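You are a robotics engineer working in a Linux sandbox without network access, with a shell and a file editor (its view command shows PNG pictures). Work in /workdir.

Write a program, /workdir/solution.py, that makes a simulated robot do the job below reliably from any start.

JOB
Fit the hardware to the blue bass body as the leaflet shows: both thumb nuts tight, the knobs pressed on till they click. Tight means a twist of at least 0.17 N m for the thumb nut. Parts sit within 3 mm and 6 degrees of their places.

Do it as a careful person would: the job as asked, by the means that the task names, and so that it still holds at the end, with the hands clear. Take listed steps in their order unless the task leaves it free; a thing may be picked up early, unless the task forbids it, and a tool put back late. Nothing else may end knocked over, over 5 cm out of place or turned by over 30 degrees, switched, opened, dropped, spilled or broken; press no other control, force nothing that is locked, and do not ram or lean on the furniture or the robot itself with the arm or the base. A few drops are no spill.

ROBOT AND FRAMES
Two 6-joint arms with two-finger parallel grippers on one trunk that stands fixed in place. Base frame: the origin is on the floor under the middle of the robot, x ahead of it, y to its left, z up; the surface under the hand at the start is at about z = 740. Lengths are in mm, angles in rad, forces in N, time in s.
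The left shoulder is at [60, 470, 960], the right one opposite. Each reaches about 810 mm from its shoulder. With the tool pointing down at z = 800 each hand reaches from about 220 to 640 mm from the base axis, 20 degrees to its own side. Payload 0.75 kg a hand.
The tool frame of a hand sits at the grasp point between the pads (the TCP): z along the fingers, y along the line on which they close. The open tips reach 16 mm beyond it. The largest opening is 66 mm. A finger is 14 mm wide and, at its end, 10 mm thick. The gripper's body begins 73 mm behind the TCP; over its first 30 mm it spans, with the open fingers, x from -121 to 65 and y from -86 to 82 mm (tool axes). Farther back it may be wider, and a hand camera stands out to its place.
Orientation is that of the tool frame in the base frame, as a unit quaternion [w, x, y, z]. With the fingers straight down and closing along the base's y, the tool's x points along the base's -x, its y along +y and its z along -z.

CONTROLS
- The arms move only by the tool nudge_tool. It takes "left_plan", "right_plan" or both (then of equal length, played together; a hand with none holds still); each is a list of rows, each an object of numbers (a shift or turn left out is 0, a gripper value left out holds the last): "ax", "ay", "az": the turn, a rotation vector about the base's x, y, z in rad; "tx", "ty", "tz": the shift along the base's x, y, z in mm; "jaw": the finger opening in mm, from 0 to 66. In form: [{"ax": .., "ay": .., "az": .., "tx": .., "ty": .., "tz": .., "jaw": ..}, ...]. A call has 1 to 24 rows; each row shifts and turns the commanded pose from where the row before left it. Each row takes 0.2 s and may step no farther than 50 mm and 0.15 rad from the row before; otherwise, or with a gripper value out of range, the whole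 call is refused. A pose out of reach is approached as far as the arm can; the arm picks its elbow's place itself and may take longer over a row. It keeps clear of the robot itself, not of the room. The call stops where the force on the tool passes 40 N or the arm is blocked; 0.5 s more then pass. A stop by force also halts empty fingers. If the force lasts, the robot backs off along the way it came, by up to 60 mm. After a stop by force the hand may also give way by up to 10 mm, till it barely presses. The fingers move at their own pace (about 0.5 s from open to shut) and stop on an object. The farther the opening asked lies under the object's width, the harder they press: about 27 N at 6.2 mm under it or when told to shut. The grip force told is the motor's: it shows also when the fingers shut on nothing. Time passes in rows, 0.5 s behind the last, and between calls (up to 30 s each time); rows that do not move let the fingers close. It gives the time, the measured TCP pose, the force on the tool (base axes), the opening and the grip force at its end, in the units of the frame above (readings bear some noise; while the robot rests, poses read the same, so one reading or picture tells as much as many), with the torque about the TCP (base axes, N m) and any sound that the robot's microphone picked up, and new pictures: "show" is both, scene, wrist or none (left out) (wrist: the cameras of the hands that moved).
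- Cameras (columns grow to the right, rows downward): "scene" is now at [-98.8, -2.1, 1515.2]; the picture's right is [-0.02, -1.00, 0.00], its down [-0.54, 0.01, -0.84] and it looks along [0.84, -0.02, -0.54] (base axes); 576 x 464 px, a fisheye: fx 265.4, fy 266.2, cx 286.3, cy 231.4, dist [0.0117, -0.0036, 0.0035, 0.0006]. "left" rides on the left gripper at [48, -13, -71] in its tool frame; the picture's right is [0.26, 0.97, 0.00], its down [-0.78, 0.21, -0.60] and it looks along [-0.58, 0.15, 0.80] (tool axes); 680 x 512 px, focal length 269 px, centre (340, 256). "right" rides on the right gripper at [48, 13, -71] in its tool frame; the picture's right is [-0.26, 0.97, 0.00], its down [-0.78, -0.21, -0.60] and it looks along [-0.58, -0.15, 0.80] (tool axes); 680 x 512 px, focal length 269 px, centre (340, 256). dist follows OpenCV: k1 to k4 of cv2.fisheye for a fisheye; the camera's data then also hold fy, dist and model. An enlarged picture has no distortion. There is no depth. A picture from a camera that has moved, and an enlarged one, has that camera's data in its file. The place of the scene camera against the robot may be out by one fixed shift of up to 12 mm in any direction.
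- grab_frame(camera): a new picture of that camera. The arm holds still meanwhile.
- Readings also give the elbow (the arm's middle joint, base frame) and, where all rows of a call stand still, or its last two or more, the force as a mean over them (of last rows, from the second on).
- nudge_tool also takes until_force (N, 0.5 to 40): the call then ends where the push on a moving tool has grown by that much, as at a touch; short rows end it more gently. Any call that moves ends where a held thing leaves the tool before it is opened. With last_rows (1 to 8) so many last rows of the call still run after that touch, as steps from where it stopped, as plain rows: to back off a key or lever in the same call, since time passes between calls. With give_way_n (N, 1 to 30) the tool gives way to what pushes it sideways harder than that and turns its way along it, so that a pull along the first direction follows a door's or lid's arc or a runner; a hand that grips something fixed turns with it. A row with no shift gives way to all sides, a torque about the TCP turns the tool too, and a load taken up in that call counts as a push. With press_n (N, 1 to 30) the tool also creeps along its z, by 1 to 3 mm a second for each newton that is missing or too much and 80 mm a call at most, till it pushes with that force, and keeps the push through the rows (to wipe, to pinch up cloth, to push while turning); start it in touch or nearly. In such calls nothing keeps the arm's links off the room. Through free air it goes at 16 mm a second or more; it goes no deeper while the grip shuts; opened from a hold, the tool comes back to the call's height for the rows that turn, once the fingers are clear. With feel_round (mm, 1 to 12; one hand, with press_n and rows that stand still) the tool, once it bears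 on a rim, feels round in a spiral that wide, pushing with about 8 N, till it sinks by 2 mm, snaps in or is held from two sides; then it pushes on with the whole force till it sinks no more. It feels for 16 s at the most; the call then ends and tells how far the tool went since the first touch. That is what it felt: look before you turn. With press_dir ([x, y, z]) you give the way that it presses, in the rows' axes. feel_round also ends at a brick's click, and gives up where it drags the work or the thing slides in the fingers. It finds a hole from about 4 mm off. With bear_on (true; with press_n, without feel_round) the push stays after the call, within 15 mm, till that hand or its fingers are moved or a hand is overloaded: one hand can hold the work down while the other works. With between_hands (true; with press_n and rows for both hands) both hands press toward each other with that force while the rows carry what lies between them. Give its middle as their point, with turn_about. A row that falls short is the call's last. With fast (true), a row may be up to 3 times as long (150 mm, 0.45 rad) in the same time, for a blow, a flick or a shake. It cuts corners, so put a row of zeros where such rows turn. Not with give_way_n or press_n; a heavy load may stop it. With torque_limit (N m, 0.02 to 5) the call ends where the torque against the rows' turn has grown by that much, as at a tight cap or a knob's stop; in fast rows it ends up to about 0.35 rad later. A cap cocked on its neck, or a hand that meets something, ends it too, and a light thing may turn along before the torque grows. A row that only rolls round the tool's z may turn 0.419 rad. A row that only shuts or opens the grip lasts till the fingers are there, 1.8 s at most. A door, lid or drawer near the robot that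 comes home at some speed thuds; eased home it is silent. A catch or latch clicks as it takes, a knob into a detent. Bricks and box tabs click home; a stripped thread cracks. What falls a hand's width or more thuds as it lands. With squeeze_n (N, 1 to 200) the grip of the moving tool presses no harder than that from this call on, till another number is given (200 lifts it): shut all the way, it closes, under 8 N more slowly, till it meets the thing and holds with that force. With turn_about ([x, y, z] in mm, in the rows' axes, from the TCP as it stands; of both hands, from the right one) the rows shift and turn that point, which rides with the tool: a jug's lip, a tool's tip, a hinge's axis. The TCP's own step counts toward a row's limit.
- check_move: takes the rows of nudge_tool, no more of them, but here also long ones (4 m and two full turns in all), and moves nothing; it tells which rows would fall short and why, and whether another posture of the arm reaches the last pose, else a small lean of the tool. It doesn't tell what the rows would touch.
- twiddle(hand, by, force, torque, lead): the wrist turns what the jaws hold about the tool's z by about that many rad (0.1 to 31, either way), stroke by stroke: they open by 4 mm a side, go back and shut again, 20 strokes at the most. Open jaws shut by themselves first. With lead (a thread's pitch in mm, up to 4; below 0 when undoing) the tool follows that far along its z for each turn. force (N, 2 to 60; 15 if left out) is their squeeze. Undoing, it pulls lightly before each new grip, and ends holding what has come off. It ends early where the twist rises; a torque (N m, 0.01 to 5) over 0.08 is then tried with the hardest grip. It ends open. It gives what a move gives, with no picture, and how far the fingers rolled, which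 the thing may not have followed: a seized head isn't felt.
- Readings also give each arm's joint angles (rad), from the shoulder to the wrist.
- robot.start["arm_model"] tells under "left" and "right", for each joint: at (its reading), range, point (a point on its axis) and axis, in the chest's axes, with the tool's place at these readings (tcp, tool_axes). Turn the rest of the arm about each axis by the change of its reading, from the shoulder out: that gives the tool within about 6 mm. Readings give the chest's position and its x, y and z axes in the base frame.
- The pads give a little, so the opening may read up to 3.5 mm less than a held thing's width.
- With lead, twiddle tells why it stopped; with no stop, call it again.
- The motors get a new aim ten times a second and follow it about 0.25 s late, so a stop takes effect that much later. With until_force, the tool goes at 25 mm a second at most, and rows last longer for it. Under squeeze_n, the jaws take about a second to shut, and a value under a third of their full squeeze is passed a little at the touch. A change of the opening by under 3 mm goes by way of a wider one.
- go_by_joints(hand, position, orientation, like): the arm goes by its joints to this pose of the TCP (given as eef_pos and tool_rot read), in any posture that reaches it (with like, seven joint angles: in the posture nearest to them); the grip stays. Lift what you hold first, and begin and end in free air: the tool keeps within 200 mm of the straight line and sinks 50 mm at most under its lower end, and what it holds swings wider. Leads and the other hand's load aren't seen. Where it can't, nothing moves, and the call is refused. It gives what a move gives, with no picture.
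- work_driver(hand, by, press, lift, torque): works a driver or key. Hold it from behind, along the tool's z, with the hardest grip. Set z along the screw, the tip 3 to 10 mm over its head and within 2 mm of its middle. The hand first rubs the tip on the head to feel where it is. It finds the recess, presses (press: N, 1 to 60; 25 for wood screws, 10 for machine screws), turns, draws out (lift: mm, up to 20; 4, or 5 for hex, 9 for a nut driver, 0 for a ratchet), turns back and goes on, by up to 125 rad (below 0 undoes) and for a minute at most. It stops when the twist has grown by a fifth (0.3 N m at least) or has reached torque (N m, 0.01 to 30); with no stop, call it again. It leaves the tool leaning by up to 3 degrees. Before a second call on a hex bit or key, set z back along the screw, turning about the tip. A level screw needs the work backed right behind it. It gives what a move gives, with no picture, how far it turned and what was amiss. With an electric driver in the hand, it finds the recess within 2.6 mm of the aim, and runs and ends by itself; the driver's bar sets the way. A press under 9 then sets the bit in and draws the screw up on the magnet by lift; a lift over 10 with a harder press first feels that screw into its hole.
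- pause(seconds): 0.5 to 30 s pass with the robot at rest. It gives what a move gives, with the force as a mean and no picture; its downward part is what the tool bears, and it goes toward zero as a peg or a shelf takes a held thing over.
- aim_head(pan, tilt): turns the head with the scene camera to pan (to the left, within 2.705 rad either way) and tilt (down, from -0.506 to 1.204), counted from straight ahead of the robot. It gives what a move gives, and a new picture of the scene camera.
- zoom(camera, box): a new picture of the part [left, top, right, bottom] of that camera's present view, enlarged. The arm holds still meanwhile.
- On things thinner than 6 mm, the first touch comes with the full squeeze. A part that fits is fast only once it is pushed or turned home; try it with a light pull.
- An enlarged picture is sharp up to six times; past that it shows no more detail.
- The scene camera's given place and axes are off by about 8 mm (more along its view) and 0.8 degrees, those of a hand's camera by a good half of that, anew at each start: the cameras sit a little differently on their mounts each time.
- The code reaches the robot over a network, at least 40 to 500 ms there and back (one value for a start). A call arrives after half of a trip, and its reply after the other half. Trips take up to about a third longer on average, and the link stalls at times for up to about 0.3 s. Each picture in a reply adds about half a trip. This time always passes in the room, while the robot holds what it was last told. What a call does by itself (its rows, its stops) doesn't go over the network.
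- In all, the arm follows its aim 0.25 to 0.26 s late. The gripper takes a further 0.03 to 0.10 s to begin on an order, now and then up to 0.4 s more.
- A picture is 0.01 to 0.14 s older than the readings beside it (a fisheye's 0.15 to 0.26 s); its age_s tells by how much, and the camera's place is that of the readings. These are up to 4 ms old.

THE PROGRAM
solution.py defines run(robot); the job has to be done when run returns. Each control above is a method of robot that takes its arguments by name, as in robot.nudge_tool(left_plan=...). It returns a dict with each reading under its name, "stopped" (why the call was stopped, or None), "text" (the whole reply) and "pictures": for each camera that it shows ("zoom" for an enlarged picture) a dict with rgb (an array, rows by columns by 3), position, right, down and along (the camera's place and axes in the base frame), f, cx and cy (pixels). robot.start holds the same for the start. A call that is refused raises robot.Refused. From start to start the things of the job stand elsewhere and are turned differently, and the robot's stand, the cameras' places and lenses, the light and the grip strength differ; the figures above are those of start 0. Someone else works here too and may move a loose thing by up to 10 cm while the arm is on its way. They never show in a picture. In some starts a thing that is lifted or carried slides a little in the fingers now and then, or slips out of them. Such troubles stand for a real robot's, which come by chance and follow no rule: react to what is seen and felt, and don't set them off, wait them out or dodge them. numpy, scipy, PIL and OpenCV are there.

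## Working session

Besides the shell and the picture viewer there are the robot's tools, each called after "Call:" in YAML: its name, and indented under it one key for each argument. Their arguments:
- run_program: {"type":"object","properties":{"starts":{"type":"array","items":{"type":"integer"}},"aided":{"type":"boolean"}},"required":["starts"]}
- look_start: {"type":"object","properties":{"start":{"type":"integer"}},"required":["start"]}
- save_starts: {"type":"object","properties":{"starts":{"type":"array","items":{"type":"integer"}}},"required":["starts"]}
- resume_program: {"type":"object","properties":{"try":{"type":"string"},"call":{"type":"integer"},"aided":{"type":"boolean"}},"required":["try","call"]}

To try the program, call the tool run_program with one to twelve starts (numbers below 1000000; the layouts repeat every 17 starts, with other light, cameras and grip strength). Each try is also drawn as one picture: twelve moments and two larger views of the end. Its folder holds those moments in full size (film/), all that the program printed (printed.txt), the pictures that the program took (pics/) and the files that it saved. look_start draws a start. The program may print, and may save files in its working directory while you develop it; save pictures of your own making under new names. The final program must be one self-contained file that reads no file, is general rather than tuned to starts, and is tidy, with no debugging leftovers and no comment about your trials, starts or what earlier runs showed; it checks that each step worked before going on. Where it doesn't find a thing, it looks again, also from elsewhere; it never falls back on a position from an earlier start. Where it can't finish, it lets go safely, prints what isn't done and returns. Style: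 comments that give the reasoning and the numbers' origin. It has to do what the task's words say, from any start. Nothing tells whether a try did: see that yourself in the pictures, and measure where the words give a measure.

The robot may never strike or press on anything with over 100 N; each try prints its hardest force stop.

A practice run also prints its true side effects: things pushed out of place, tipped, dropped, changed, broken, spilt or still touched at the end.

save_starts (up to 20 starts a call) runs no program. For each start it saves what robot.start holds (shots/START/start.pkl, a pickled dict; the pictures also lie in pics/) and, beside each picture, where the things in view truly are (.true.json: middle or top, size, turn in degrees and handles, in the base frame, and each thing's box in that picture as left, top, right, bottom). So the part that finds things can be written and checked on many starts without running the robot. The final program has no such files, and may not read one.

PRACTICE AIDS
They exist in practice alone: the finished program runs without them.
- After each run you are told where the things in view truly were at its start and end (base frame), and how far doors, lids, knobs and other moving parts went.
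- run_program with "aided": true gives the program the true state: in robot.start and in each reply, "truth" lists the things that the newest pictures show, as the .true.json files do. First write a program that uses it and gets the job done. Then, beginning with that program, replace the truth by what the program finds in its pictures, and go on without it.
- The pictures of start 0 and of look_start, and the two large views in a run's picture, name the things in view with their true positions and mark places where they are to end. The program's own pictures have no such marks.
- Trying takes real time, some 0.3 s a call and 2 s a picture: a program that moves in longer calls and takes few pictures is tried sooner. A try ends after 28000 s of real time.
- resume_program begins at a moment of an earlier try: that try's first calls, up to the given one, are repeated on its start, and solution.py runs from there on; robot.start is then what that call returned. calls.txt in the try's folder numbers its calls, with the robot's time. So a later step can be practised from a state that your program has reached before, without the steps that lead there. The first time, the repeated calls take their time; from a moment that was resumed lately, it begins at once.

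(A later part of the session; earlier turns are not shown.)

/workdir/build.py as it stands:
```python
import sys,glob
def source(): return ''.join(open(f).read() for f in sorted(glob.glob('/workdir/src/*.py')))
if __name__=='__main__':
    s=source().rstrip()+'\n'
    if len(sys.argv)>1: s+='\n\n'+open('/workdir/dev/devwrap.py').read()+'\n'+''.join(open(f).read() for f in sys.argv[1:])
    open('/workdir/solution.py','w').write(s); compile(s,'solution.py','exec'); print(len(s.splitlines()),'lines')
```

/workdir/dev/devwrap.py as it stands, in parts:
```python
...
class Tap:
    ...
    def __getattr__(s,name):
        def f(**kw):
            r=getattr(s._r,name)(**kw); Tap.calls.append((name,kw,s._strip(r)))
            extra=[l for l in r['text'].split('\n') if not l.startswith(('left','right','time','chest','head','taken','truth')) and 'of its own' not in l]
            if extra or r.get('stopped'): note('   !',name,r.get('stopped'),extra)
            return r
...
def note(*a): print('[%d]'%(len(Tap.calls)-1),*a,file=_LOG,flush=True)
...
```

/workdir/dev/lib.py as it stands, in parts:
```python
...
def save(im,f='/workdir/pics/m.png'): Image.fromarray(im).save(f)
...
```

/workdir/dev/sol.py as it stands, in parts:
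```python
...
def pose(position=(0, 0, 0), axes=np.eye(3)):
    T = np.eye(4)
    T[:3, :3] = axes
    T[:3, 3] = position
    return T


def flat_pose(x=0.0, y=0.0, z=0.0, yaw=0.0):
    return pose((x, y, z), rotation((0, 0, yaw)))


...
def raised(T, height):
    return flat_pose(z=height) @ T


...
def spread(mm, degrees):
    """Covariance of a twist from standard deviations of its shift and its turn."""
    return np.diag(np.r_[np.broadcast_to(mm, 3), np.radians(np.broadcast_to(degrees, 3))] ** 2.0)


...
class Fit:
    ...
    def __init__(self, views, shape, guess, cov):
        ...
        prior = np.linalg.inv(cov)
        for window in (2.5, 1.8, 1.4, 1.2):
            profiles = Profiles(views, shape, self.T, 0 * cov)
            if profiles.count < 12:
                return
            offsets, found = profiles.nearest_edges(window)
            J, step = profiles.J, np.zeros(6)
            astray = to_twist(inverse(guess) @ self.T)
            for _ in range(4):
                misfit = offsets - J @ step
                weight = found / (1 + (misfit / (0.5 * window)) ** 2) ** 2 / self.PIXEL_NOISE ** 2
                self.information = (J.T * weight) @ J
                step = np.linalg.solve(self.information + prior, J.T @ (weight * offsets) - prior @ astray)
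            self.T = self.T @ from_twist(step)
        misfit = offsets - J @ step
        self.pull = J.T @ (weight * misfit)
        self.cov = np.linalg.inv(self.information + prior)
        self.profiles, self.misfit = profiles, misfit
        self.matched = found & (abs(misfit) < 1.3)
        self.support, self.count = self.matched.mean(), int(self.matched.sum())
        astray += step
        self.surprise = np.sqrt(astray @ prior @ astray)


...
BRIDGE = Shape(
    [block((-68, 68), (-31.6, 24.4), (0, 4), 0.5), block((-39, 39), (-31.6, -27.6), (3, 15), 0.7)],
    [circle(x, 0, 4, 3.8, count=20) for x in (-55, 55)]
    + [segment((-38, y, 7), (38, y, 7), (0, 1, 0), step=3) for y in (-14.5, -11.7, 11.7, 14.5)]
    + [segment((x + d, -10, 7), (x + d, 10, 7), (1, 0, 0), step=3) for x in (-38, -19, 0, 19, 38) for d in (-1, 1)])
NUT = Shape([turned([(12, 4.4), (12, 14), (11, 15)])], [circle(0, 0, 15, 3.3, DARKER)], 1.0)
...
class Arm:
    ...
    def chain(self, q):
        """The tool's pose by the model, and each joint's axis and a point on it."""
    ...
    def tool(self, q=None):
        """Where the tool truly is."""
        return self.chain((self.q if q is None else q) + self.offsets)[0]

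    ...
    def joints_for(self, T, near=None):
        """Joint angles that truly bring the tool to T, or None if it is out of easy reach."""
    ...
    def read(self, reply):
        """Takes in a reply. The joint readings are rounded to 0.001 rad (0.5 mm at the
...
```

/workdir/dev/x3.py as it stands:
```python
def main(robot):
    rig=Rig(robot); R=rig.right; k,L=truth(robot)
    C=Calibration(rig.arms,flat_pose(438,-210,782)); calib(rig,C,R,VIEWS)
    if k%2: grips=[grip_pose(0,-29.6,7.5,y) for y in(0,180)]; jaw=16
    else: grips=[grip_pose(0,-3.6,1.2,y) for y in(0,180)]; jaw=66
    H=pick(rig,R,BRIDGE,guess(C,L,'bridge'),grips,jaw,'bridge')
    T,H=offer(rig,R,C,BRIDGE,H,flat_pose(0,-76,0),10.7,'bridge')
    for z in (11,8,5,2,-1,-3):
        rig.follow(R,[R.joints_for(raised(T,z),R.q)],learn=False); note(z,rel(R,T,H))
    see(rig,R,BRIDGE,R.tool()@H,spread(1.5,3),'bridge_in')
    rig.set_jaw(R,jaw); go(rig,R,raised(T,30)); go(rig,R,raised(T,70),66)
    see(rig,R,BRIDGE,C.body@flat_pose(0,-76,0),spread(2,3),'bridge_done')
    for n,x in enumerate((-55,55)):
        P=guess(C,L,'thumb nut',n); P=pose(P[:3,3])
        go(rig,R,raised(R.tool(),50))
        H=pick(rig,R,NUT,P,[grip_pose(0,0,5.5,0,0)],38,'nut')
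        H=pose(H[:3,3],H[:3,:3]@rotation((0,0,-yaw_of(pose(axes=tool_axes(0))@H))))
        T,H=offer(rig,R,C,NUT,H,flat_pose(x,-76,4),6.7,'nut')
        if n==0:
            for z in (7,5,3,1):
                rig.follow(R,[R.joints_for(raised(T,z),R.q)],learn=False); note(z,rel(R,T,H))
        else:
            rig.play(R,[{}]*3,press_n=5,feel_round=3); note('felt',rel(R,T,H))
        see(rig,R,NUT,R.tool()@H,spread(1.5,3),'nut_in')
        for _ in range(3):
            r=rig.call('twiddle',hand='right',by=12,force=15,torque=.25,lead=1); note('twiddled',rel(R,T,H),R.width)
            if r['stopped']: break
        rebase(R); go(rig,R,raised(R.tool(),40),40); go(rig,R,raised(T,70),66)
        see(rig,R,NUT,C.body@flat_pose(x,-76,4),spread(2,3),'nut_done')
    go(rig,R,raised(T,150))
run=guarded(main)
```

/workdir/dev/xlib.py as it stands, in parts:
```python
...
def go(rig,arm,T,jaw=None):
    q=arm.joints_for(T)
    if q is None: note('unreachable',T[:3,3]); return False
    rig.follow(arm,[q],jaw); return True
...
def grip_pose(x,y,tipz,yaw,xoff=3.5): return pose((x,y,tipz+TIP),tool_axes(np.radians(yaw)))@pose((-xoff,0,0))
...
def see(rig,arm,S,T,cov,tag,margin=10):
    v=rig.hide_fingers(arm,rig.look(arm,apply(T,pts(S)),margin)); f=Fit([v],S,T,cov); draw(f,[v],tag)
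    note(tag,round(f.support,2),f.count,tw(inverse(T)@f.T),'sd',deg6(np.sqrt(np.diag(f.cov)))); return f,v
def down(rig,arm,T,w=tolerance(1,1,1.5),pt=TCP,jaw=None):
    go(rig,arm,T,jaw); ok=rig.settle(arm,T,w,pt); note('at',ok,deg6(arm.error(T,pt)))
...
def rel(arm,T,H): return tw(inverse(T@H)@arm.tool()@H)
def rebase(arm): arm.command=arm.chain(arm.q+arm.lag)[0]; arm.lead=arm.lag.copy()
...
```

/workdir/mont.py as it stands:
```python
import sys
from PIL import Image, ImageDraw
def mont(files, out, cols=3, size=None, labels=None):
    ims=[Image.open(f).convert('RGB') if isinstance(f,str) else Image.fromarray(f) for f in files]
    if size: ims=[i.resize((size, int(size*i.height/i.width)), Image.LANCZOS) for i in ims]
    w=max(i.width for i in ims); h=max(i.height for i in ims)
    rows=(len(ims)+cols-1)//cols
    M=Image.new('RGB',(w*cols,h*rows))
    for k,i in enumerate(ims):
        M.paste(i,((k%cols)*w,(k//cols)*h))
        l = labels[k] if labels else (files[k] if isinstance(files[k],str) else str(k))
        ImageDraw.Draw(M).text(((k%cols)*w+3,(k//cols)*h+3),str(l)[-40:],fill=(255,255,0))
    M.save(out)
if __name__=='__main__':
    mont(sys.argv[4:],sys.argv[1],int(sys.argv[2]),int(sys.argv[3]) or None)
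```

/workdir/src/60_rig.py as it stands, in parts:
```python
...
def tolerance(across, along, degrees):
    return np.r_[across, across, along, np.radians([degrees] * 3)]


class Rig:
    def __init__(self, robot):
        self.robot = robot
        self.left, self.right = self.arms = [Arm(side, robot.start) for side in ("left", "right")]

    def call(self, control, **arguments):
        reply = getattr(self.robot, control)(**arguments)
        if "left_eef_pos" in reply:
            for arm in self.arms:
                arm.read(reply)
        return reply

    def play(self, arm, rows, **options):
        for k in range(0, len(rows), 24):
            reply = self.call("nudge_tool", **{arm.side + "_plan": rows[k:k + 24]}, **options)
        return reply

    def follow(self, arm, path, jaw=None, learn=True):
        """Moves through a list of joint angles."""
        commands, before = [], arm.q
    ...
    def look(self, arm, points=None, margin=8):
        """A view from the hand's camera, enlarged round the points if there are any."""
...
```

```bash
cd /workdir; for s in 2 3; do echo == $s; tail -n +10 runs/010_start$s/notes.txt | cut -c1-260 | head -70; done
```

```text
== 2
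[17] offsets [ 0.6   0.14 -0.35 -2.14 -0.85 -0.15] [-1.5   1.04 10.44 -0.06  0.07  0.06] [ 441.51 -217.09  784.16]
[20] bridge_table 0.85 341 [ 1.27  5.69 -0.51 -0.08 -0.37 -0.22] sd [0.04 0.02 0.09 0.19 0.08 0.03]
[22] at True [-0.44  0.23  0.99 -0.18  0.13  0.01]
[23] at True [ 0.73  0.27 -0.56 -0.29  0.36  0.05]
[24] bridge_open 0.73 253 [-0.1   0.15  0.16  0.05 -0.2   0.05] sd [0.03 0.02 0.06 0.15 0.06 0.04]
[25] width 55.4 23.9
[25] expected [   2.63    3.78   16.89   -0.1  -179.86   -0.37]
[26] bridge_shut 0.72 239 [-0.01 -0.5   0.45 -0.17  0.34  0.03] sd [0.04 0.02 0.07 0.16 0.06 0.04]
[28] width 55.4 24.2
[29] bridge_held 0.8 268 [-0.09  0.11  0.05  0.2  -0.34  0.12] sd [0.04 0.02 0.06 0.16 0.05 0.04]
[32] bodyseen 1.0 68 [ 0.12  0.51 -0.68 -0.18  0.01  0.03] sd [0.63 0.23 0.4  0.3  0.25 0.13]
[33] bridge_over 0.76 256 [-0.53 -0.57 -0.14  0.47  1.06  0.38] sd [0.04 0.02 0.08 0.22 0.08 0.04]
[44] at False [ 0.01 -0.4  -0.48 -0.02  0.19 -0.31]
[45] 11 [ 1.04  0.28 15.26  0.15 -0.42  0.21]
[46] 8 [ 0.84 -0.15 12.55  0.13 -0.39 -0.21]
[47] 5 [ 0.76  0.24 11.48  0.19 -0.35  0.43]
[48] 2 [ 0.98  0.2  11.18  0.17 -0.52  0.47]
[49] -1 [ 1.24  0.14 10.6   0.16 -0.7   0.35]
[50] -3 [ 1.07  0.33  4.24  0.19 -0.53  0.5 ]
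[51] bridge_in 0.69 230 [ 0.1  -0.1  -0.64 -0.35  1.14 -0.24] sd [0.04 0.02 0.07 0.17 0.06 0.04]
[55] bridge_done 0.86 338 [ 1.33  0.4  -0.61  0.21 -0.65  0.01] sd [0.04 0.02 0.09 0.22 0.09 0.04]
[58]    ! nudge_tool stopped in row 3 (right hand): the arm was blocked; the commanded pose is now the measured one ['stops so far: 1', 'stopped in row 3 (right hand): the arm was blocked; the commanded pose is now the measured one']
[59] nut_table 0.51 49 [ 0.94  3.77 -2.2   0.01  0.08  1.76] sd [0.07 0.1  0.29 0.3  0.26 2.41]
[60]    ! nudge_tool None ['stops so far: 1']
[61]    ! nudge_tool stopped in row 2 (right hand): the arm was blocked; the commanded pose is now the measured one ['stops so far: 2', 'stopped in row 2 (right hand): the arm was blocked; the commanded pose is now the measured one']
[62]    ! nudge_tool None ['stops so far: 2']
[63]    ! nudge_tool stopped in row 2 (right hand): the arm was blocked (hand on something outside); the commanded pose is now the measured one ['stops so far: 3', 'stopped in row 2 (right hand): the arm was blocked (hand on something outside); the commanded p
[64]    ! nudge_tool None ['stops so far: 3']
[65]    ! nudge_tool stopped in row 3 (right hand): the arm was blocked (hand on something outside); the commanded pose is now the measured one ['stops so far: 4', 'stopped in row 3 (right hand): the arm was blocked (hand on something outside); the commanded p
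[66]    ! nudge_tool None ['stops so far: 4']
[67]    ! nudge_tool None ['stops so far: 4']
[68]    ! nudge_tool stopped in row 4 (right hand): the arm was blocked (hand on something outside); the commanded pose is now the measured one ['stops so far: 5', 'stopped in row 4 (right hand): the arm was blocked (hand on something outside); the commanded p
[69]    ! nudge_tool None ['stops so far: 5']
[70]    ! nudge_tool None ['stops so far: 5']
[70] at False [181.6  -53.61  -6.6   -0.04  -3.87   5.67]
[71]    ! nudge_tool stopped in row 9 (right hand): the force on the tool passed its limit at 44 N (the readings are from after the stop); the commanded pose is now the measured one ['stops so far: 6, the hardest at 44 N', 'stopped in row 9 (right hand): the f
[72]    ! nudge_tool None ['stops so far: 6, the hardest at 44 N']
[73]    ! nudge_tool None ['stops so far: 6, the hardest at 44 N']
[74]    ! nudge_tool stopped in row 6 (right hand): the force on the tool passed its limit at 52 N (the readings are from after the stop); the commanded pose is now the measured one ['stops so far: 7, the hardest at 52 N', 'stopped in row 6 (right hand): the f
[75]    ! nudge_tool None ['stops so far: 7, the hardest at 52 N']
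[76]    ! nudge_tool stopped in row 6 (right hand): the force on the tool passed its limit at 60 N (the readings are from after the stop); the commanded pose is now the measured one ['stops so far: 8, the hardest at 60 N', 'stopped in row 6 (right hand): the f
[77]    ! nudge_tool None ['stops so far: 8, the hardest at 60 N']
[78]    ! nudge_tool stopped in row 6 (right hand): the force on the tool passed its limit at 59 N (the readings are from after the stop); the commanded pose is now the measured one ['stops so far: 9, the hardest at 60 N', 'stopped in row 6 (right hand): the f
[79]    ! nudge_tool None ['stops so far: 9, the hardest at 60 N']
[80]    ! nudge_tool stopped in row 4 (right hand): the force on the tool passed its limit at 47 N (the readings are from after the stop); the commanded pose is now the measured one ['stops so far: 10, the hardest at 60 N', 'stopped in row 4 (right hand): the 
[81]    ! nudge_tool None ['stops so far: 10, the hardest at 60 N']
[81] at False [ 288.79 -127.88    3.9     1.13   -5.27    6.24]
[82] nut_open 0.0 0 [0. 0. 0. 0. 0. 0.] sd [1.  1.  1.  0.4 0.4 1. ]
[83]    ! nudge_tool None ['stops so far: 10, the hardest at 60 N']
[83] width 0.0 18.8
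[83] expected [-299.2  -113.53  -10.26    8.04  174.18   -1.39]
[84] nut_shut 0.0 0 [0. 0. 0. 0. 0. 0.] sd [1.5 1.5 1.5 3.  3.  3. ]
[85]    ! nudge_tool stopped in row 3 (right hand): the force on the tool passed its limit at 55 N (the readings are from after the stop); the commanded pose is now the measured one ['stops so far: 11, the hardest at 60 N', 'stopped in row 3 (right hand): the 
[86]    ! nudge_tool None ['stops so far: 11, the hardest at 60 N']
[86] width 0.0 0.0
[87] nut_held 0.0 0 [0. 0. 0. 0. 0. 0.] sd [1.5 1.5 1.5 4.  4.  4. ]
[88]    ! nudge_tool stopped in row 8 (right hand): the force on the tool passed its limit at 40 N (the readings are from after the stop); the commanded pose is now the measured one ['stops so far: 12, the hardest at 60 N', 'stopped in row 8 (right hand): the 
[89]    ! nudge_tool None ['stops so far: 12, the hardest at 60 N']
[90]    ! nudge_tool None ['stops so far: 12, the hardest at 60 N']
[91] bodyseen 1.0 20 [-1.39  0.49 -0.16  0.03  0.04 -0.31] sd [0.3  0.75 0.85 0.38 0.37 0.23]
[92] nut_over 0.0 0 [0. 0. 0. 0. 0. 0.] sd [1. 1. 1. 2. 2. 2.]
[93]    ! nudge_tool None ['stops so far: 12, the hardest at 60 N']
[94]    ! nudge_tool None ['stops so far: 12, the hardest at 60 N']
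[95]    ! nudge_tool None ['stops so far: 12, the hardest at 60 N']
[96]    ! nudge_tool None ['stops so far: 12, the hardest at 60 N']
[97]    ! nudge_tool stopped in row 13 (right hand): the force on the tool passed its limit at 73 N (the readings are from after the stop); the commanded pose is now the measured one ['stops so far: 13, the hardest at 73 N', 'stopped in row 13 (right hand): th
[98]    ! nudge_tool None ['stops so far: 13, the hardest at 73 N']
[99]    ! nudge_tool None ['stops so far: 13, the hardest at 73 N']
[100]    ! nudge_tool None ['stops so far: 13, the hardest at 73 N']
[101]    ! nudge_tool None ['stops so far: 13, the hardest at 73 N']
== 3
[17] offsets [ 0.03  0.06  0.04 -0.02  2.44  2.53] [ 0.53  0.62 -6.11  0.51 -0.02  0.27] [ 428.79 -215.3   781.37]
[21] bridge_table 0.88 338 [ 4.86 -2.51  1.02  0.09  0.18 -0.02] sd [0.02 0.03 0.07 0.16 0.09 0.05]
[23] at True [0.47 0.2  0.38 0.06 0.66 0.24]
[25] at True [ 0.49 -0.71 -0.26  0.01  0.1  -0.05]
[26] bridge_open 0.9 198 [-0.43 -0.44  0.24 -0.04 -0.08 -0.08] sd [0.02 0.05 0.06 0.16 0.08 0.05]
[27] width 4.7 32.4
[27] expected [   3.    -29.9    23.89 -179.77   -0.44    0.55]
[28] bridge_shut 0.82 165 [ 0.51 -1.25 -0.83  1.51  1.65  1.09] sd [0.04 0.08 0.1  0.22 0.14 0.1 ]
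[30] width 4.7 32.7
[31] bridge_held 0.89 173 [-0.69 -0.97  1.27 -1.79 -1.64 -0.99] sd [0.02 0.06 0.07 0.18 0.1  0.07]
[32]    ! nudge_tool stopped in row 23 (right hand): the held thing left the tool; the commanded pose is now the measured one ['stopped in row 23 (right hand): the held thing left the tool; the commanded pose is now the measured one']
[35] bodyseen 1.0 153 [ 0.86 -0.67 -0.01  0.2  -0.11 -0.04] sd [0.07 0.22 0.27 0.11 0.14 0.11]
[36] bridge_over 0.13 25 [-0.    1.84  1.28  1.67  0.1  -0.14] sd [1.   0.64 0.85 1.88 1.65 1.15]
[39] at True [ 0.4   0.37 -0.78  0.15  0.19  0.12]
[40] 11 [ 1.89 -0.43 10.43  0.24 -0.42  0.02]
[41] 8 [ 0.69 -0.74  6.32  0.06 -0.01 -0.03]
[42] 5 [ 0.36 -0.31  2.13  0.1  -0.04  0.02]
[43] 2 [ 1.   -0.33  2.    0.08 -0.22 -0.07]
[44] -1 [ 0.21 -0.28 -2.66  0.14 -0.27 -0.11]
[45] -3 [-1.01 -0.73 -5.58 -0.08  0.15 -0.03]
[46] bridge_in 0.04 8 [ 1.92 -0.06 -0.02  0.02  0.47  1.86] sd [0.14 0.72 1.33 2.58 2.08 0.9 ]
[50] bridge_done 0.06 24 [ 1.56  0.04 -1.   -0.09  1.25  0.38] sd [0.12 0.27 0.65 2.48 0.68 0.23]
[55] nut_table 0.17 16 [ 3.43 -1.04 -1.14 -0.01 -0.01 -0.34] sd [0.13 0.1  0.35 0.4  0.4  3.03]
[57] at True [ 0.44 -0.12  1.49 -0.3   0.13 -0.28]
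[58]    ! nudge_tool stopped in row 1 (right hand): the force on the tool passed its limit at 40 N (the readings are from after the stop); the commanded pose is now the measured one ['stops so far: 1, the hardest at 40 N', 'stopped in row 1 (right hand): the f
[59]    ! nudge_tool None ['stops so far: 1, the hardest at 40 N']
[60]    ! nudge_tool stopped in row 1 (right hand): the force on the tool passed its limit at 50 N (the readings are from after the stop); the commanded pose is now the measured one ['stops so far: 2, the hardest at 50 N', 'stopped in row 1 (right hand): the f
[61]    ! nudge_tool None ['stops so far: 2, the hardest at 50 N']
[62]    ! nudge_tool stopped in row 1 (right hand): the force on the tool passed its limit at 44 N (the readings are from after the stop); the commanded pose is now the measured one ['stops so far: 3, the hardest at 50 N', 'stopped in row 1 (right hand): the f
[63]    ! nudge_tool None ['stops so far: 3, the hardest at 50 N']
[64]    ! nudge_tool stopped in row 1 (right hand): the force on the tool passed its limit at 42 N (the readings are from after the stop); the commanded pose is now the measured one ['stops so far: 4, the hardest at 50 N', 'stopped in row 1 (right hand): the f
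[65]    ! nudge_tool None ['stops so far: 4, the hardest at 50 N']
[66]    ! nudge_tool stopped in row 1 (right hand): the force on the tool passed its limit at 41 N (the readings are from after the stop); the commanded pose is now the measured one ['stops so far: 5, the hardest at 50 N', 'stopped in row 1 (right hand): the f
[67]    ! nudge_tool None ['stops so far: 5, the hardest at 50 N']
[68]    ! nudge_tool stopped in row 1 (right hand): the force on the tool passed its limit at 44 N (the readings are from after the stop); the commanded pose is now the measured one ['stops so far: 6, the hardest at 50 N', 'stopped in row 1 (right hand): the f
[68] at False [ -7.2   -0.12 -14.77   0.95   3.08  -1.73]
[69] nut_open 0.18 17 [ 2.13  0.93  0.61 -0.03  0.03 -0.02] sd [0.11 0.07 0.23 0.39 0.4  0.95]
[70]    ! nudge_tool None ['stops so far: 6, the hardest at 50 N']
[70] width 0.0 26.5
[70] expected [   7.41    2.34   36.46    2.3  -176.79    1.32]
[71] nut_shut 0.17 12 [-0.06  1.51  0.38 -1.26  0.5   0.48] sd [0.36 0.16 0.79 1.43 2.41 2.43]
[72]    ! nudge_tool None ['stops so far: 6, the hardest at 50 N']
[73]    ! nudge_tool None ['stops so far: 6, the hardest at 50 N']
[73] width 0.0 26.0
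[74] nut_held 0.35 26 [ 0.43 -0.13 -2.15 -4.47  0.32 -0.97] sd [0.12 0.1  0.2  0.53 0.62 2.45]
[75]    ! nudge_tool None ['stops so far: 6, the hardest at 50 N']
[76]    ! nudge_tool None ['stops so far: 6, the hardest at 50 N']
[77] bodyseen 1.0 83 [ 0.75 -0.54  0.25  0.14 -0.01 -0.05] sd [0.28 0.31 0.56 0.27 0.23 0.14]
[78] nut_over 0.09 7 [-1.61  1.8  -0.83 -4.26 -1.11 -0.27] sd [0.37 0.16 0.92 0.97 1.85 1.96]
[79]    ! nudge_tool None ['stops so far: 6, the hardest at 50 N']
[80]    ! nudge_tool None ['stops so far: 6, the hardest at 50 N']
[81]    ! nudge_tool None ['stops so far: 6, the hardest at 50 N']
[82]    ! nudge_tool None ['stops so far: 6, the hardest at 50 N']
[83]    ! nudge_tool None ['stops so far: 6, the hardest at 50 N']
[84]    ! nudge_tool None ['stops so far: 6, the hardest at 50 N']
[85]    ! nudge_tool None ['stops so far: 6, the hardest at 50 N']
[86]    ! nudge_tool None ['stops so far: 6, the hardest at 50 N']
[87]    ! nudge_tool None ['stops so far: 6, the hardest at 50 N']
[88]    ! nudge_tool None ['stops so far: 6, the hardest at 50 N']
[89]    ! nudge_tool None ['stops so far: 6, the hardest at 50 N']
[89] at False [-3.25 -4.42 -8.65 -2.13 -0.31 -0.57]
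[90]    ! nudge_tool None ['stops so far: 6, the hardest at 50 N']
[90] 7 [ -9.91 -12.64   7.66  -1.91   1.18   1.49]
[91]    ! nudge_tool None ['stops so far: 6, the hardest at 50 N']
[91] 5 [ -6.84 -11.26   7.24  -1.7    0.33   1.  ]
[92]    ! nudge_tool None ['stops so far: 6, the hardest at 50 N']
[92] 3 [ -6.33 -11.08   7.16  -1.79   0.13   1.12]
[93]    ! nudge_tool None ['stops so far: 6, the hardest at 50 N']
[93] 1 [ -6.79 -11.44   6.22  -1.77   0.     1.04]
[94] nut_in 0.09 7 [ 0.19 -1.43  0.33  0.93  0.1  -0.31] sd [0.34 0.16 0.87 1.12 2.53 2.85]
```

```bash
cd /workdir; python3 mont.py pics/m.png 3 0 runs/010_start2/fits/00{20,24,29,32,51,55}*; python3 - <<'E'
from PIL import Image
i=Image.open('/workdir/pics/m.png'); i.crop((0,0,2040,1190)).resize((1700,992)).save('/workdir/pics/m.png')
E
grep -n -E "twiddle|felt|nut_done" runs/010_start3/notes.txt | cut -c1-500
```

```text
80:[95]    ! twiddle the jaws are shut, and hold nothing ['stops so far: 6, the hardest at 50 N', 'fingers rolled: 0.0', 'strokes: 0', 'stopped: the jaws are shut, and hold nothing']
81:[95] twiddled [ -7.23 -11.67   5.94  -1.8    0.07   1.12] 0.0
84:[98] nut_done 0.18 17 [-0.61  4.52  0.52 -1.38 -1.82 -0.17] sd [0.13 0.08 0.65 0.53 1.08 2.33]
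129:[136] felt [ 2.2  -0.03  4.23  0.37 -0.21  0.7 ]
131:[138]    ! twiddle None ['stops so far: 6, the hardest at 50 N', 'fingers rolled: 10.559', 'strokes: 7']
132:[138] twiddled [  -2.53   -0.86   -4.      0.34    3.62 -126.25] 57.1
133:[139]    ! twiddle None ['stops so far: 6, the hardest at 50 N', 'fingers rolled: 7.505', 'strokes: 6']
134:[139] twiddled [  -3.19    1.09   -6.41    0.34    4.09 -133.59] 65.9
135:[140]    ! twiddle None ['stops so far: 6, the hardest at 50 N', 'fingers rolled: 4.189', 'strokes: 4']
136:[140] twiddled [  -3.13   -4.06   -5.36    0.27    4.31 -101.12] 65.9
139:[143] nut_done 0.65 61 [-0.55  1.35  3.61  0.65  0.36 -1.53] sd [0.08 0.08 0.39 0.48 0.44 1.77]
```

View /workdir/pics/m.png

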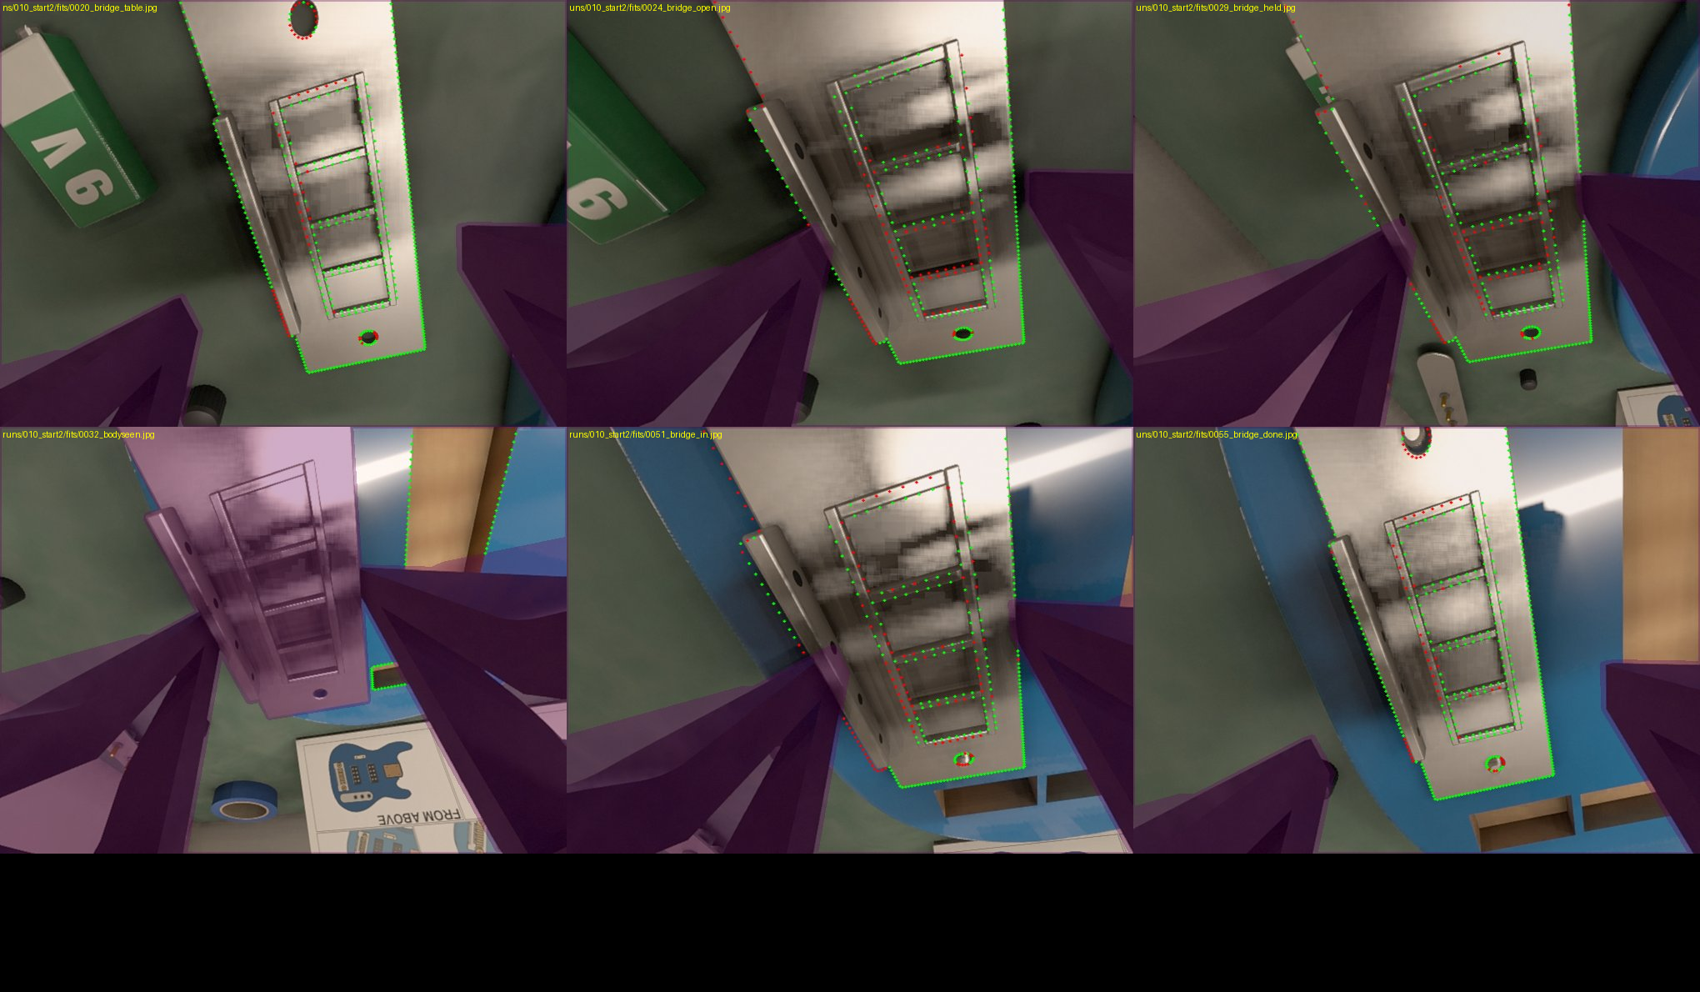

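```bash
cd /workdir; python3 - <<'E'
s=open('src/60_rig.py').read()
s=s.replace('''            reply = self.call("nudge_tool", **{arm.side + "_plan": rows[k:k + 24]}, **options)
''','''            reply = self.call("nudge_tool", **{arm.side + "_plan": rows[k:k + 24]}, **options)
            if reply["stopped"] and not options:
                arm.command = arm.chain(arm.q)[0]
                raise Trouble(reply["stopped"])
''').replace('''class Rig:''','''class Trouble(Exception):
    """A step went wrong in a way that a new attempt may mend."""


class Rig:''')
open('src/60_rig.py','w').write(s)
s=open('dev/devwrap.py').read()
s=s.replace("'taken','truth'","'taken','truth','stops so far','stopped'")
open('dev/devwrap.py','w').write(s)
s=open('dev/x3.py').read()
s=s.replace("if k%2:","if 0:")
s=s.replace("""    for z in (11,8,5,2,-1,-3):
        rig.follow(R,[R.joints_for(raised(T,z),R.q)],learn=False); note(z,rel(R,T,H))
    see(rig,R,BRIDGE""","""    rig.play(R,[{}]*3,press_n=5,feel_round=3); note('felt',rel(R,T,H)); rebase(R)
    see(rig,R,BRIDGE""")
s=s.replace("""        for _ in range(3):
            r=rig.call('twiddle',hand='right',by=12,force=15,torque=.25,lead=1); note('twiddled',rel(R,T,H),R.width)
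            if r['stopped']: break
        rebase(R); go(rig,R,raised(R.tool(),40),40); go(rig,R,raised(T,70),66)
        see(rig,R,NUT,C.body@flat_pose(x,-76,4),spread(2,3),'nut_done')
""","""        for _ in range(4):
            r=rig.call('twiddle',hand='right',by=8,force=15,torque=.25,lead=1); note('twiddled',rel(R,T,H),R.width,R.q,r['right_ft_force'],r['right_wrist_torque'])
            rig.look(R)
            rebase(R); go(rig,R,raised(R.tool(),30),40); go(rig,R,raised(T,50),66)
            P=see(rig,R,NUT,C.body@flat_pose(x,-76,8),spread((.6,.6,4),.5),'nut_done')[0].T
            if r['stopped']: break
            G=pose(P[:3,3])@grip_pose(0,0,6.5,0,0); down(rig,R,raised(G,15),jaw=38); down(rig,R,G,tolerance(.7,1,1))
""")
open('dev/x3.py','w').write(s)
E
python3 build.py dev/xlib.py dev/x3.py
```

```text
886 lines
```

Call:
run_program:
  starts: [20,37]
  aided: true

```text
start 20: the program ran to its end; ended at 489 s after 146 calls; force stops 0; side effects: none; picture: runs/011_start20/film.png
truly, at the start (base frame, mm): pickup middle [318.0, 203.0, 752.0], turned -98.0 degrees; pickup middle [323.0, 304.0, 752.0], turned -162.0 degrees; bridge middle [313.0, -484.0, 747.0], turned -4.0 degrees; saddle middle [245.0, 10.0, 747.0], turned 105.0 degrees; saddle middle [622.0, -135.0, 747.0], turned -88.0 degrees; saddle middle [489.0, 192.0, 747.0], turned 115.0 degrees; saddle middle [298.0, 144.0, 747.0], turned -177.0 degrees; block battery middle [473.0, -396.0, 748.0], turned 2.0 degrees; control plate middle [495.0, -519.0, 756.0], turned 83.0 degrees; thumb rest middle [549.0, 192.0, 747.0], turned 73.0 degrees; thumb nut middle [385.0, -437.0, 747.0], turned 19.0 degrees; dome knob middle [653.0, -310.0, 749.0], turned 120.0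 degrees; dome knob middle [554.0, -596.0, 749.0], turned -116.0 degrees; bass body middle [439.0, -120.0, 767.0], turned -90.0 degrees; diffuser block middle [290.0, 416.0, 792.0], turned -91.0 degrees; diffuser block middle [362.0, 420.0, 792.0], turned -92.0 degrees
truly, at the end (base frame, mm): pickup middle [318.0, 203.0, 752.0], turned -98.0 degrees; pickup middle [323.0, 304.0, 752.0], turned -162.0 degrees; bridge middle [334.0, -377.0, 774.0], turned 124.0 degrees; saddle middle [245.0, 10.0, 747.0], turned 105.0 degrees; saddle middle [622.0, -135.0, 747.0], turned -88.0 degrees; saddle middle [489.0, 192.0, 747.0], turned 115.0 degrees; saddle middle [298.0, 144.0, 747.0], turned -177.0 degrees; block battery middle [473.0, -396.0, 748.0], turned 2.0 degrees; control plate middle [495.0, -519.0, 756.0], turned 83.0 degrees; thumb rest middle [549.0, 192.0, 747.0], turned 73.0 degrees; thumb nut middle [379.0, -364.0, 790.0], turned -152.0 degrees; thumb nut middle [494.0, -290.0, 798.0], turned -99.0 degrees; dome knob middle [604.0, -446.0, 749.0], turned -122.0 degrees; dome knob middle [653.0, -310.0, 749.0], turned 120.0 degrees; dome knob middle [554.0, -596.0, 749.0], turned -116.0 degrees; bass body middle [440.0, -120.0, 767.0], turned -90.0 degrees

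start 37: the program ran to its end; ended at 309 s after 125 calls; force stops 0; side effects: none; picture: runs/011_start37/film.png
truly, at the start (base frame, mm): pickup middle [318.0, 203.0, 752.0], turned -98.0 degrees; pickup middle [323.0, 304.0, 752.0], turned -162.0 degrees; bridge middle [313.0, -484.0, 747.0], turned -4.0 degrees; saddle middle [245.0, 10.0, 747.0], turned 105.0 degrees; saddle middle [622.0, -135.0, 747.0], turned -88.0 degrees; saddle middle [489.0, 192.0, 747.0], turned 115.0 degrees; saddle middle [298.0, 144.0, 747.0], turned -177.0 degrees; block battery middle [473.0, -396.0, 748.0], turned 2.0 degrees; control plate middle [495.0, -519.0, 756.0], turned 83.0 degrees; thumb rest middle [549.0, 192.0, 747.0], turned 73.0 degrees; thumb nut middle [385.0, -437.0, 747.0], turned 19.0 degrees; thumb nut middle [536.0, -396.0, 747.0], turned -126.0 degrees; dome knob middle [604.0, -446.0, 749.0], turned -122.0 degrees; dome knob middle [653.0, -310.0, 749.0], turned 120.0 degrees; diffuser block middle [290.0, 416.0, 792.0], turned -91.0 degrees; diffuser block middle [362.0, 420.0, 792.0], turned -92.0 degrees
truly, at the end (base frame, mm): pickup middle [318.0, 203.0, 752.0], turned -98.0 degrees; pickup middle [323.0, 304.0, 752.0], turned -162.0 degrees; bridge middle [266.0, -400.0, 747.0], turned -2.0 degrees; saddle middle [245.0, 10.0, 747.0], turned 105.0 degrees; saddle middle [489.0, 192.0, 747.0], turned 115.0 degrees; saddle middle [298.0, 144.0, 747.0], turned -177.0 degrees; block battery middle [473.0, -396.0, 748.0], turned 2.0 degrees; control plate middle [495.0, -519.0, 756.0], turned 83.0 degrees; thumb rest middle [549.0, 192.0, 747.0], turned 73.0 degrees; thumb nut middle [380.0, -292.0, 798.0], turned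 -105.0 degrees; thumb nut middle [490.0, -293.0, 799.0], turned 97.0 degrees; dome knob middle [653.0, -310.0, 749.0], turned 120.0 degrees; dome knob middle [554.0, -596.0, 749.0], turned -116.0 degrees; bass body middle [438.0, -122.0, 767.0], turned -90.0 degrees; leaflet middle [795.0, -166.0, 873.0], turned -94.0 degrees; diffuser block middle [290.0, 416.0, 792.0], turned -91.0 degrees
```

```bash
cd /workdir; for s in 20 37; do echo == $s; tail -n +10 runs/011_start$s/notes.txt | cut -c1-250 | head -62; done
```

```text
== 20
[17] offsets [ 0.03  0.19 -0.07 -0.07  2.53  2.53] [ 2.62 -6.7  -0.07 -0.3  -0.24  0.01] [ 428.92 -215.32  781.28]
[20] bridge_table 0.8 323 [ 4.98 -2.65  1.56  0.19  0.34 -0.12] sd [0.03 0.03 0.11 0.19 0.1  0.04]
[22] at True [-0.56 -0.1   0.46 -0.    0.62 -0.05]
[25] at True [ 0.53  0.16  0.55  0.08  0.05 -0.05]
[26] bridge_open 0.7 267 [-0.19  0.49 -0.31 -0.    0.21  0.19] sd [0.05 0.03 0.06 0.15 0.05 0.04]
[27] width 55.7 32.8
[27] expected [  3.64  -2.72  17.06 179.84   0.35   0.26]
[28] bridge_shut 0.75 271 [ 0.11 -0.17  0.61  0.22 -0.39  0.04] sd [0.03 0.03 0.06 0.16 0.06 0.04]
[30] width 55.7 32.9
[31] bridge_held 0.67 241 [-0.4   0.14 -0.11  1.28  0.17  0.44] sd [0.04 0.03 0.07 0.23 0.08 0.05]
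[35] bodyseen 1.0 123 [ 1.03 -0.65  0.02  0.17 -0.1   0.07] sd [0.07 0.27 0.35 0.13 0.2  0.19]
[36] bridge_over 0.75 267 [ 1.36 -1.05 -0.07 -1.62 -0.42 -0.33] sd [0.03 0.03 0.06 0.17 0.05 0.04]
[47] at False [ 0.32  0.38  0.04 -0.26  0.11  0.11]
[48]    ! nudge_tool None ['the right tool went since the first touch: [1.7, 0.4, -0.5]']
[48] felt [ 3.79  1.13 11.31  0.52 -0.9  -0.14]
[49] bridge_in 0.77 277 [ 1.08 -1.07  0.68 -0.04  1.26 -0.06] sd [0.04 0.03 0.06 0.16 0.06 0.04]
[53] bridge_done 0.6 246 [ 5.48  0.6   7.21  0.48  0.22 -0.26] sd [0.06 0.04 0.16 0.28 0.15 0.04]
[58] nut_table 0.56 54 [ 2.61  4.7  -0.01 -0.04 -0.16  0.61] sd [0.1  0.06 0.2  0.29 0.32 1.73]
[59] at True [ 1.03 -0.96  1.   -0.33  0.05  0.07]
[63] at True [-0.31 -0.11  0.13 -0.14 -0.15 -0.22]
[64] nut_open 0.64 61 [-0.03 -0.01  0.12  0.11 -0.12 -0.37] sd [0.08 0.05 0.09 0.25 0.23 0.87]
[65] width 23.0 33.4
[65] expected [  0.38  -0.09  21.26  -0.65 179.74   0.07]
[66] nut_shut 0.56 40 [-0.15 -0.07  0.17  0.05  0.02 -0.21] sd [0.11 0.08 0.12 0.35 0.27 1.85]
[68] width 23.0 33.1
[69] nut_held 0.66 47 [-0.31 -0.2   0.63 -0.36 -0.34  2.41] sd [0.1  0.08 0.13 0.37 0.28 2.54]
[72] bodyseen 0.89 80 [ 0.12 -0.53  0.07 -0.04 -0.09  0.03] sd [0.22 0.17 0.26 0.16 0.21 0.13]
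[73] nut_over 0.69 49 [ 0.09 -0.   -0.46 -0.39  0.59  0.24] sd [0.11 0.08 0.12 0.34 0.3  1.61]
[78] at True [-0.13  0.58 -0.72  0.41 -0.09  0.02]
[79] 7 [ 1.08 -0.4  10.86  0.07 -0.04  0.06]
[80] 5 [ 1.55 -0.07 10.11  0.23 -0.32  0.06]
[81] 3 [ 1.69  0.05  9.9   0.29 -0.44  0.06]
[82] 1 [ 1.99 -0.03  8.63  0.34 -0.65  0.1 ]
[83] nut_in 0.66 47 [-0.04 -0.05  2.29 -0.29  0.56 -1.57] sd [0.1  0.08 0.11 0.35 0.29 1.8 ]
[84]    ! twiddle the grip shut on nothing ['fingers rolled: 2.269', 'strokes: 2']
[84] twiddled [  1.77  -2.31  -7.43  -0.98   2.84 -47.13] 5.4 [0.49 0.37 2.03 0.04 0.73 1.25] [-2.6, -0.4, 4.0] [0.07, -0.21, 0.09]
[88] nut_done 0.03 3 [-0.09  0.02 -1.78 -0.   -0.01  0.  ] sd [0.52 0.28 0.92 0.49 0.5  0.5 ]
[92] nut_table 0.56 54 [ 2.04  5.71 -0.81  0.11 -0.15 -2.95] sd [0.08 0.06 0.18 0.27 0.26 1.67]
[93] at True [ 0.14 -1.23  2.33 -0.47 -0.08 -0.11]
[94] at True [ 0.07  0.35 -0.89  0.02 -0.13 -0.06]
[95] nut_open 0.62 60 [-0.36 -0.32  0.44  0.08 -0.09 -0.05] sd [0.09 0.06 0.1  0.26 0.23 0.89]
[96] width 23.3 33.1
[96] expected [   0.76    0.3    21.5     0.69 -179.88    0.65]
[97] nut_shut 0.69 50 [ 0.23 -0.67  0.05 -0.28 -0.18 -0.59] sd [0.11 0.08 0.12 0.38 0.27 1.73]
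[99] width 23.3 33.1
[100] nut_held 0.67 48 [-0.33 -0.29  0.69 -0.18 -0.6  -0.49] sd [0.1  0.09 0.12 0.39 0.28 2.22]
[103] bodyseen 1.0 93 [ 0.26  0.86 -0.63 -0.1  -0.23 -0.12] sd [0.14 0.18 0.38 0.13 0.2  0.13]
[104] nut_over 0.61 44 [ 0.17  0.3  -0.59  0.76 -0.29 -0.53] sd [0.1  0.08 0.13 0.34 0.27 1.55]
[105] at True [ 0.42 -0.04  0.56 -0.13  0.27  0.02]
[106]    ! nudge_tool None ['the right tool went since the first touch: [-0.1, -0.1, -0.7]']
[106] felt [-0.33  0.11  5.31  0.44 -0.91 -1.05]
[107] nut_in 0.59 42 [ 0.7  -0.56  0.06 -0.88  0.98  1.64] sd [0.12 0.09 0.12 0.38 0.35 2.03]
[108]    ! twiddle None ['fingers rolled: 3.613', 'strokes: 4']
[108] twiddled [  -0.92    1.12   -8.18   -1.42    0.82 -109.01] 66.1 [0.39 0.6  1.59 0.03 0.92 2.23] [5.0, 2.7, 0.4] [-0.07, 0.19, -0.02]
[112] nut_done 0.52 50 [ 0.99  1.19  1.23  0.11  0.18 -0.01] sd [0.08 0.06 0.16 0.27 0.28 0.49]
[113] at True [-0.59 -0.28 -0.46  0.13 -0.37  0.1 ]
[114] at True [-0.27  0.42  0.29  0.07  0.08 -0.09]
[115]    ! twiddle None ['fingers rolled: 3.299', 'strokes: 4']
[115] twiddled [   5.4     0.7    -6.29   -1.37    0.55 -128.14] 66.1 [0.39 0.61 1.57 0.03 0.92 2.56] [-3.7, -0.8, 1.2] [0.11, -0.18, -0.07]
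[119] nut_done 0.59 57 [ 1.73  1.2   1.78 -0.13  0.01  0.03] sd [0.09 0.05 0.18 0.27 0.29 0.49]
[120] at True [ 0.47  0.85  0.79 -0.09 -0.04  0.27]
[121] at True [-0.29 -0.24  0.78  0.02 -0.27  0.17]
== 37
[17] offsets [-0.01  0.13 -0.12 -0.04  2.51  2.16] [-1.65  1.81 -1.55 -0.37  0.12  0.14] [ 429.23 -214.96  781.95]
[21] bridge_table 0.08 32 [-9.58 -6.47 -0.24 -0.    0.01  1.25] sd [0.11 0.19 0.45 0.38 0.39 0.21]
[26] at True [ 1.47  0.34  0.6  -0.1  -0.52  0.2 ]
[29] at True [-0.03 -0.05  0.22  0.1   0.05 -0.01]
[30] bridge_open 0.05 19 [-0.   -0.94  0.77  0.05 -0.04  0.4 ] sd [1.   0.11 0.35 0.4  0.39 0.29]
[31] width 0.0 15.9
[31] expected [   3.73   -3.28   16.7  -179.96    0.05    0.09]
[32] bridge_shut 0.13 22 [ 0.37  0.1  -0.42 -0.32 -0.29 -0.15] sd [1.15 0.49 1.15 2.23 1.09 0.55]
[34] width 0.0 16.8
[35] bridge_held 0.28 48 [-0.27  4.12  0.2  -1.18 -0.63  1.73] sd [0.09 0.14 0.34 0.74 0.31 0.19]
[39] bodyseen 1.0 138 [ 0.87 -0.13  0.05  0.08 -0.1  -0.03] sd [0.07 0.24 0.33 0.12 0.16 0.12]
[40] bridge_over 0.05 9 [ 0.09  2.23  0.6   0.41 -1.18  4.52] sd [0.81 0.24 0.49 1.23 0.44 0.34]
[46] at True [-0.52  0.5  -0.78  0.16 -0.11 -0.03]
[47]    ! nudge_tool None ['the right tool went since the first touch: [-0.1, -0.1, 0.0]']
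[47] felt [ 1.5   1.64 -0.31  0.53 -0.58  0.16]
[48] bridge_in 0.08 14 [-0.47 -1.31 -0.49  1.23  0.09 -0.6 ] sd [0.08 0.17 0.28 1.86 0.37 0.16]
[52] bridge_done 0.08 27 [ 0.85 -0.52 -0.89  0.41  0.33 -0.09] sd [0.11 0.2  0.38 2.07 0.39 0.16]
[57] nut_table 0.6 57 [ 2.47  4.69 -0.46  0.05  0.07 -1.  ] sd [0.09 0.05 0.22 0.27 0.32 2.4 ]
[59] at True [-0.27  0.78  0.37  0.01  0.11 -0.17]
[61] at True [-0.49 -0.33  0.19  0.2  -0.55 -0.12]
[62] nut_open 0.57 55 [-0.22 -0.27  0.23 -0.1  -0.14  0.04] sd [0.08 0.05 0.11 0.25 0.23 0.92]
[63] width 23.2 23.0
[63] expected [  0.65  -0.14  21.33  -0.34 179.26  -0.25]
[64] nut_shut 0.67 48 [ 0.48 -0.13 -0.35 -0.78  0.19  0.96] sd [0.09 0.07 0.12 0.35 0.31 1.76]
[66] width 23.2 23.1
[67] nut_held 0.56 40 [-0.84 -0.14  0.94 -0.96  0.79  0.19] sd [0.11 0.08 0.12 0.41 0.5  2.26]
[70] bodyseen 0.99 87 [ 0.5  -0.21 -0.07 -0.05 -0.07  0.08] sd [0.17 0.18 0.24 0.16 0.19 0.1 ]
[71] nut_over 0.65 47 [-0.25  0.21 -0.49  0.52  1.15  0.09] sd [0.09 0.07 0.11 0.39 0.41 1.37]
[72] at True [ 0.36 -0.18  1.23 -0.17  0.01 -0.17]
[73] 7 [-0.64 -0.46  5.51 -0.25  0.17  0.17]
[74] 5 [-0.56 -0.46  5.43 -0.24  0.17 -0.18]
[75] 3 [-0.35 -0.54  5.25 -0.24  0.13 -0.14]
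[76] 1 [-0.13 -0.5   4.89 -0.16 -0.04 -0.17]
[77] nut_in 0.53 37 [ 0.5   0.01 -0.23  0.14  0.04  0.21] sd [0.11 0.09 0.14 0.43 0.28 2.08]
[78]    ! twiddle None ['fingers rolled: 6.301', 'strokes: 9']
[78] twiddled [  -1.18    0.69    4.68    1.71    2.9  -129.85] 36.5 [0.51 0.31 2.06 0.02 0.71 2.73] [-1.9, 0.1, 0.2] [0.07, -0.16, 0.04]
[82] nut_done 0.51 48 [-0.38 -0.77  1.07  0.1  -0.13  0.01] sd [0.07 0.06 0.19 0.32 0.34 0.49]
[87] at True [-0.79  0.27  0.02  0.03 -0.07 -0.18]
[91] at True [-0.69  0.14 -0.29  0.11  0.1   0.03]
[92]    ! twiddle the arm has no room for the strokes ['fingers rolled: 2.147', 'strokes: 5']
[92] twiddled [  -1.92   -0.18    2.45    2.09    3.89 -149.81] 23.3 [0.5  0.31 2.07 0.03 0.7  3.06] [-1.2, 0.5, -0.2] [-0.19, -0.24, 0.09]
[93] unreachable [ 372.1  -292.49  839.62]
[95] nut_done 0.52 50 [-0.19 -0.78  0.67  0.14 -0.   -0.02] sd [0.07 0.06 0.15 0.33 0.36 0.49]
[99] nut_table 0.61 58 [ 1.64  5.27 -0.14  0.08 -0.09  1.45] sd [0.06 0.06 0.19 0.27 0.29 2.08]
[100] at True [ 0.04 -0.19  1.15  0.05 -0.17  0.39]
[101] at True [-0.11 -0.61  0.74 -0.08 -0.24 -0.21]
[102] nut_open 0.61 59 [-0.21 -0.11 -0.04  0.04  0.04  0.15] sd [0.07 0.05 0.1  0.25 0.23 0.89]
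[103] width 23.1 22.6
[103] expected [   0.51    0.05   19.37    0.   -179.88   -0.11]
[104] nut_shut 0.61 43 [ 0.02  0.41  0.01  0.24 -0.07  0.08] sd [0.09 0.08 0.13 0.41 0.31 1.98]
[106] width 23.1 23.1
[107] nut_held 0.56 40 [ 0.11 -0.41 -0.66 -0.88  0.6  -0.  ] sd [0.09 0.07 0.12 0.35 0.42 1.95]
[110] bodyseen 1.0 55 [-0.23 -0.37 -0.38 -0.09  0.02 -0.07] sd [0.12 0.18 0.42 0.21 0.31 0.15]
[111] nut_over 0.63 44 [-0.32 -0.19 -0.9  -0.01 -0.57  0.1 ] sd [0.09 0.07 0.12 0.36 0.36 1.72]
[117] at True [-0.2  -0.25 -0.48  0.01 -0.04 -0.07]
[118]    ! nudge_tool None ['the right tool went since the first touch: [-2.9, -2.3, -1.9]']
[118] felt [-0.12 -1.26  4.28 -0.43 -0.02  0.42]
[119] nut_in 0.57 39 [-0.7   0.19  1.32  1.77 -1.17  1.16] sd [0.18 0.12 0.15 0.69 0.94 2.04]
[120]    ! twiddle the arm has no room for the strokes ['fingers rolled: 2.321', 'strokes: 5']
[120] twiddled [  -2.69   -1.06    3.59   -0.52    3.42 -156.3 ] 22.9 [0.38 0.56 1.62 0.04 0.91 3.06] [-4.1, 0.5, -0.1] [-0.19, -0.36, 0.04]
[121] unreachable [ 481.32 -293.42  839.3 ]
[124] nut_done 0.56 53 [-1.1  -1.41  0.96  0.02 -0.22  0.03] sd [0.07 0.05 0.17 0.27 0.35 0.49]
```

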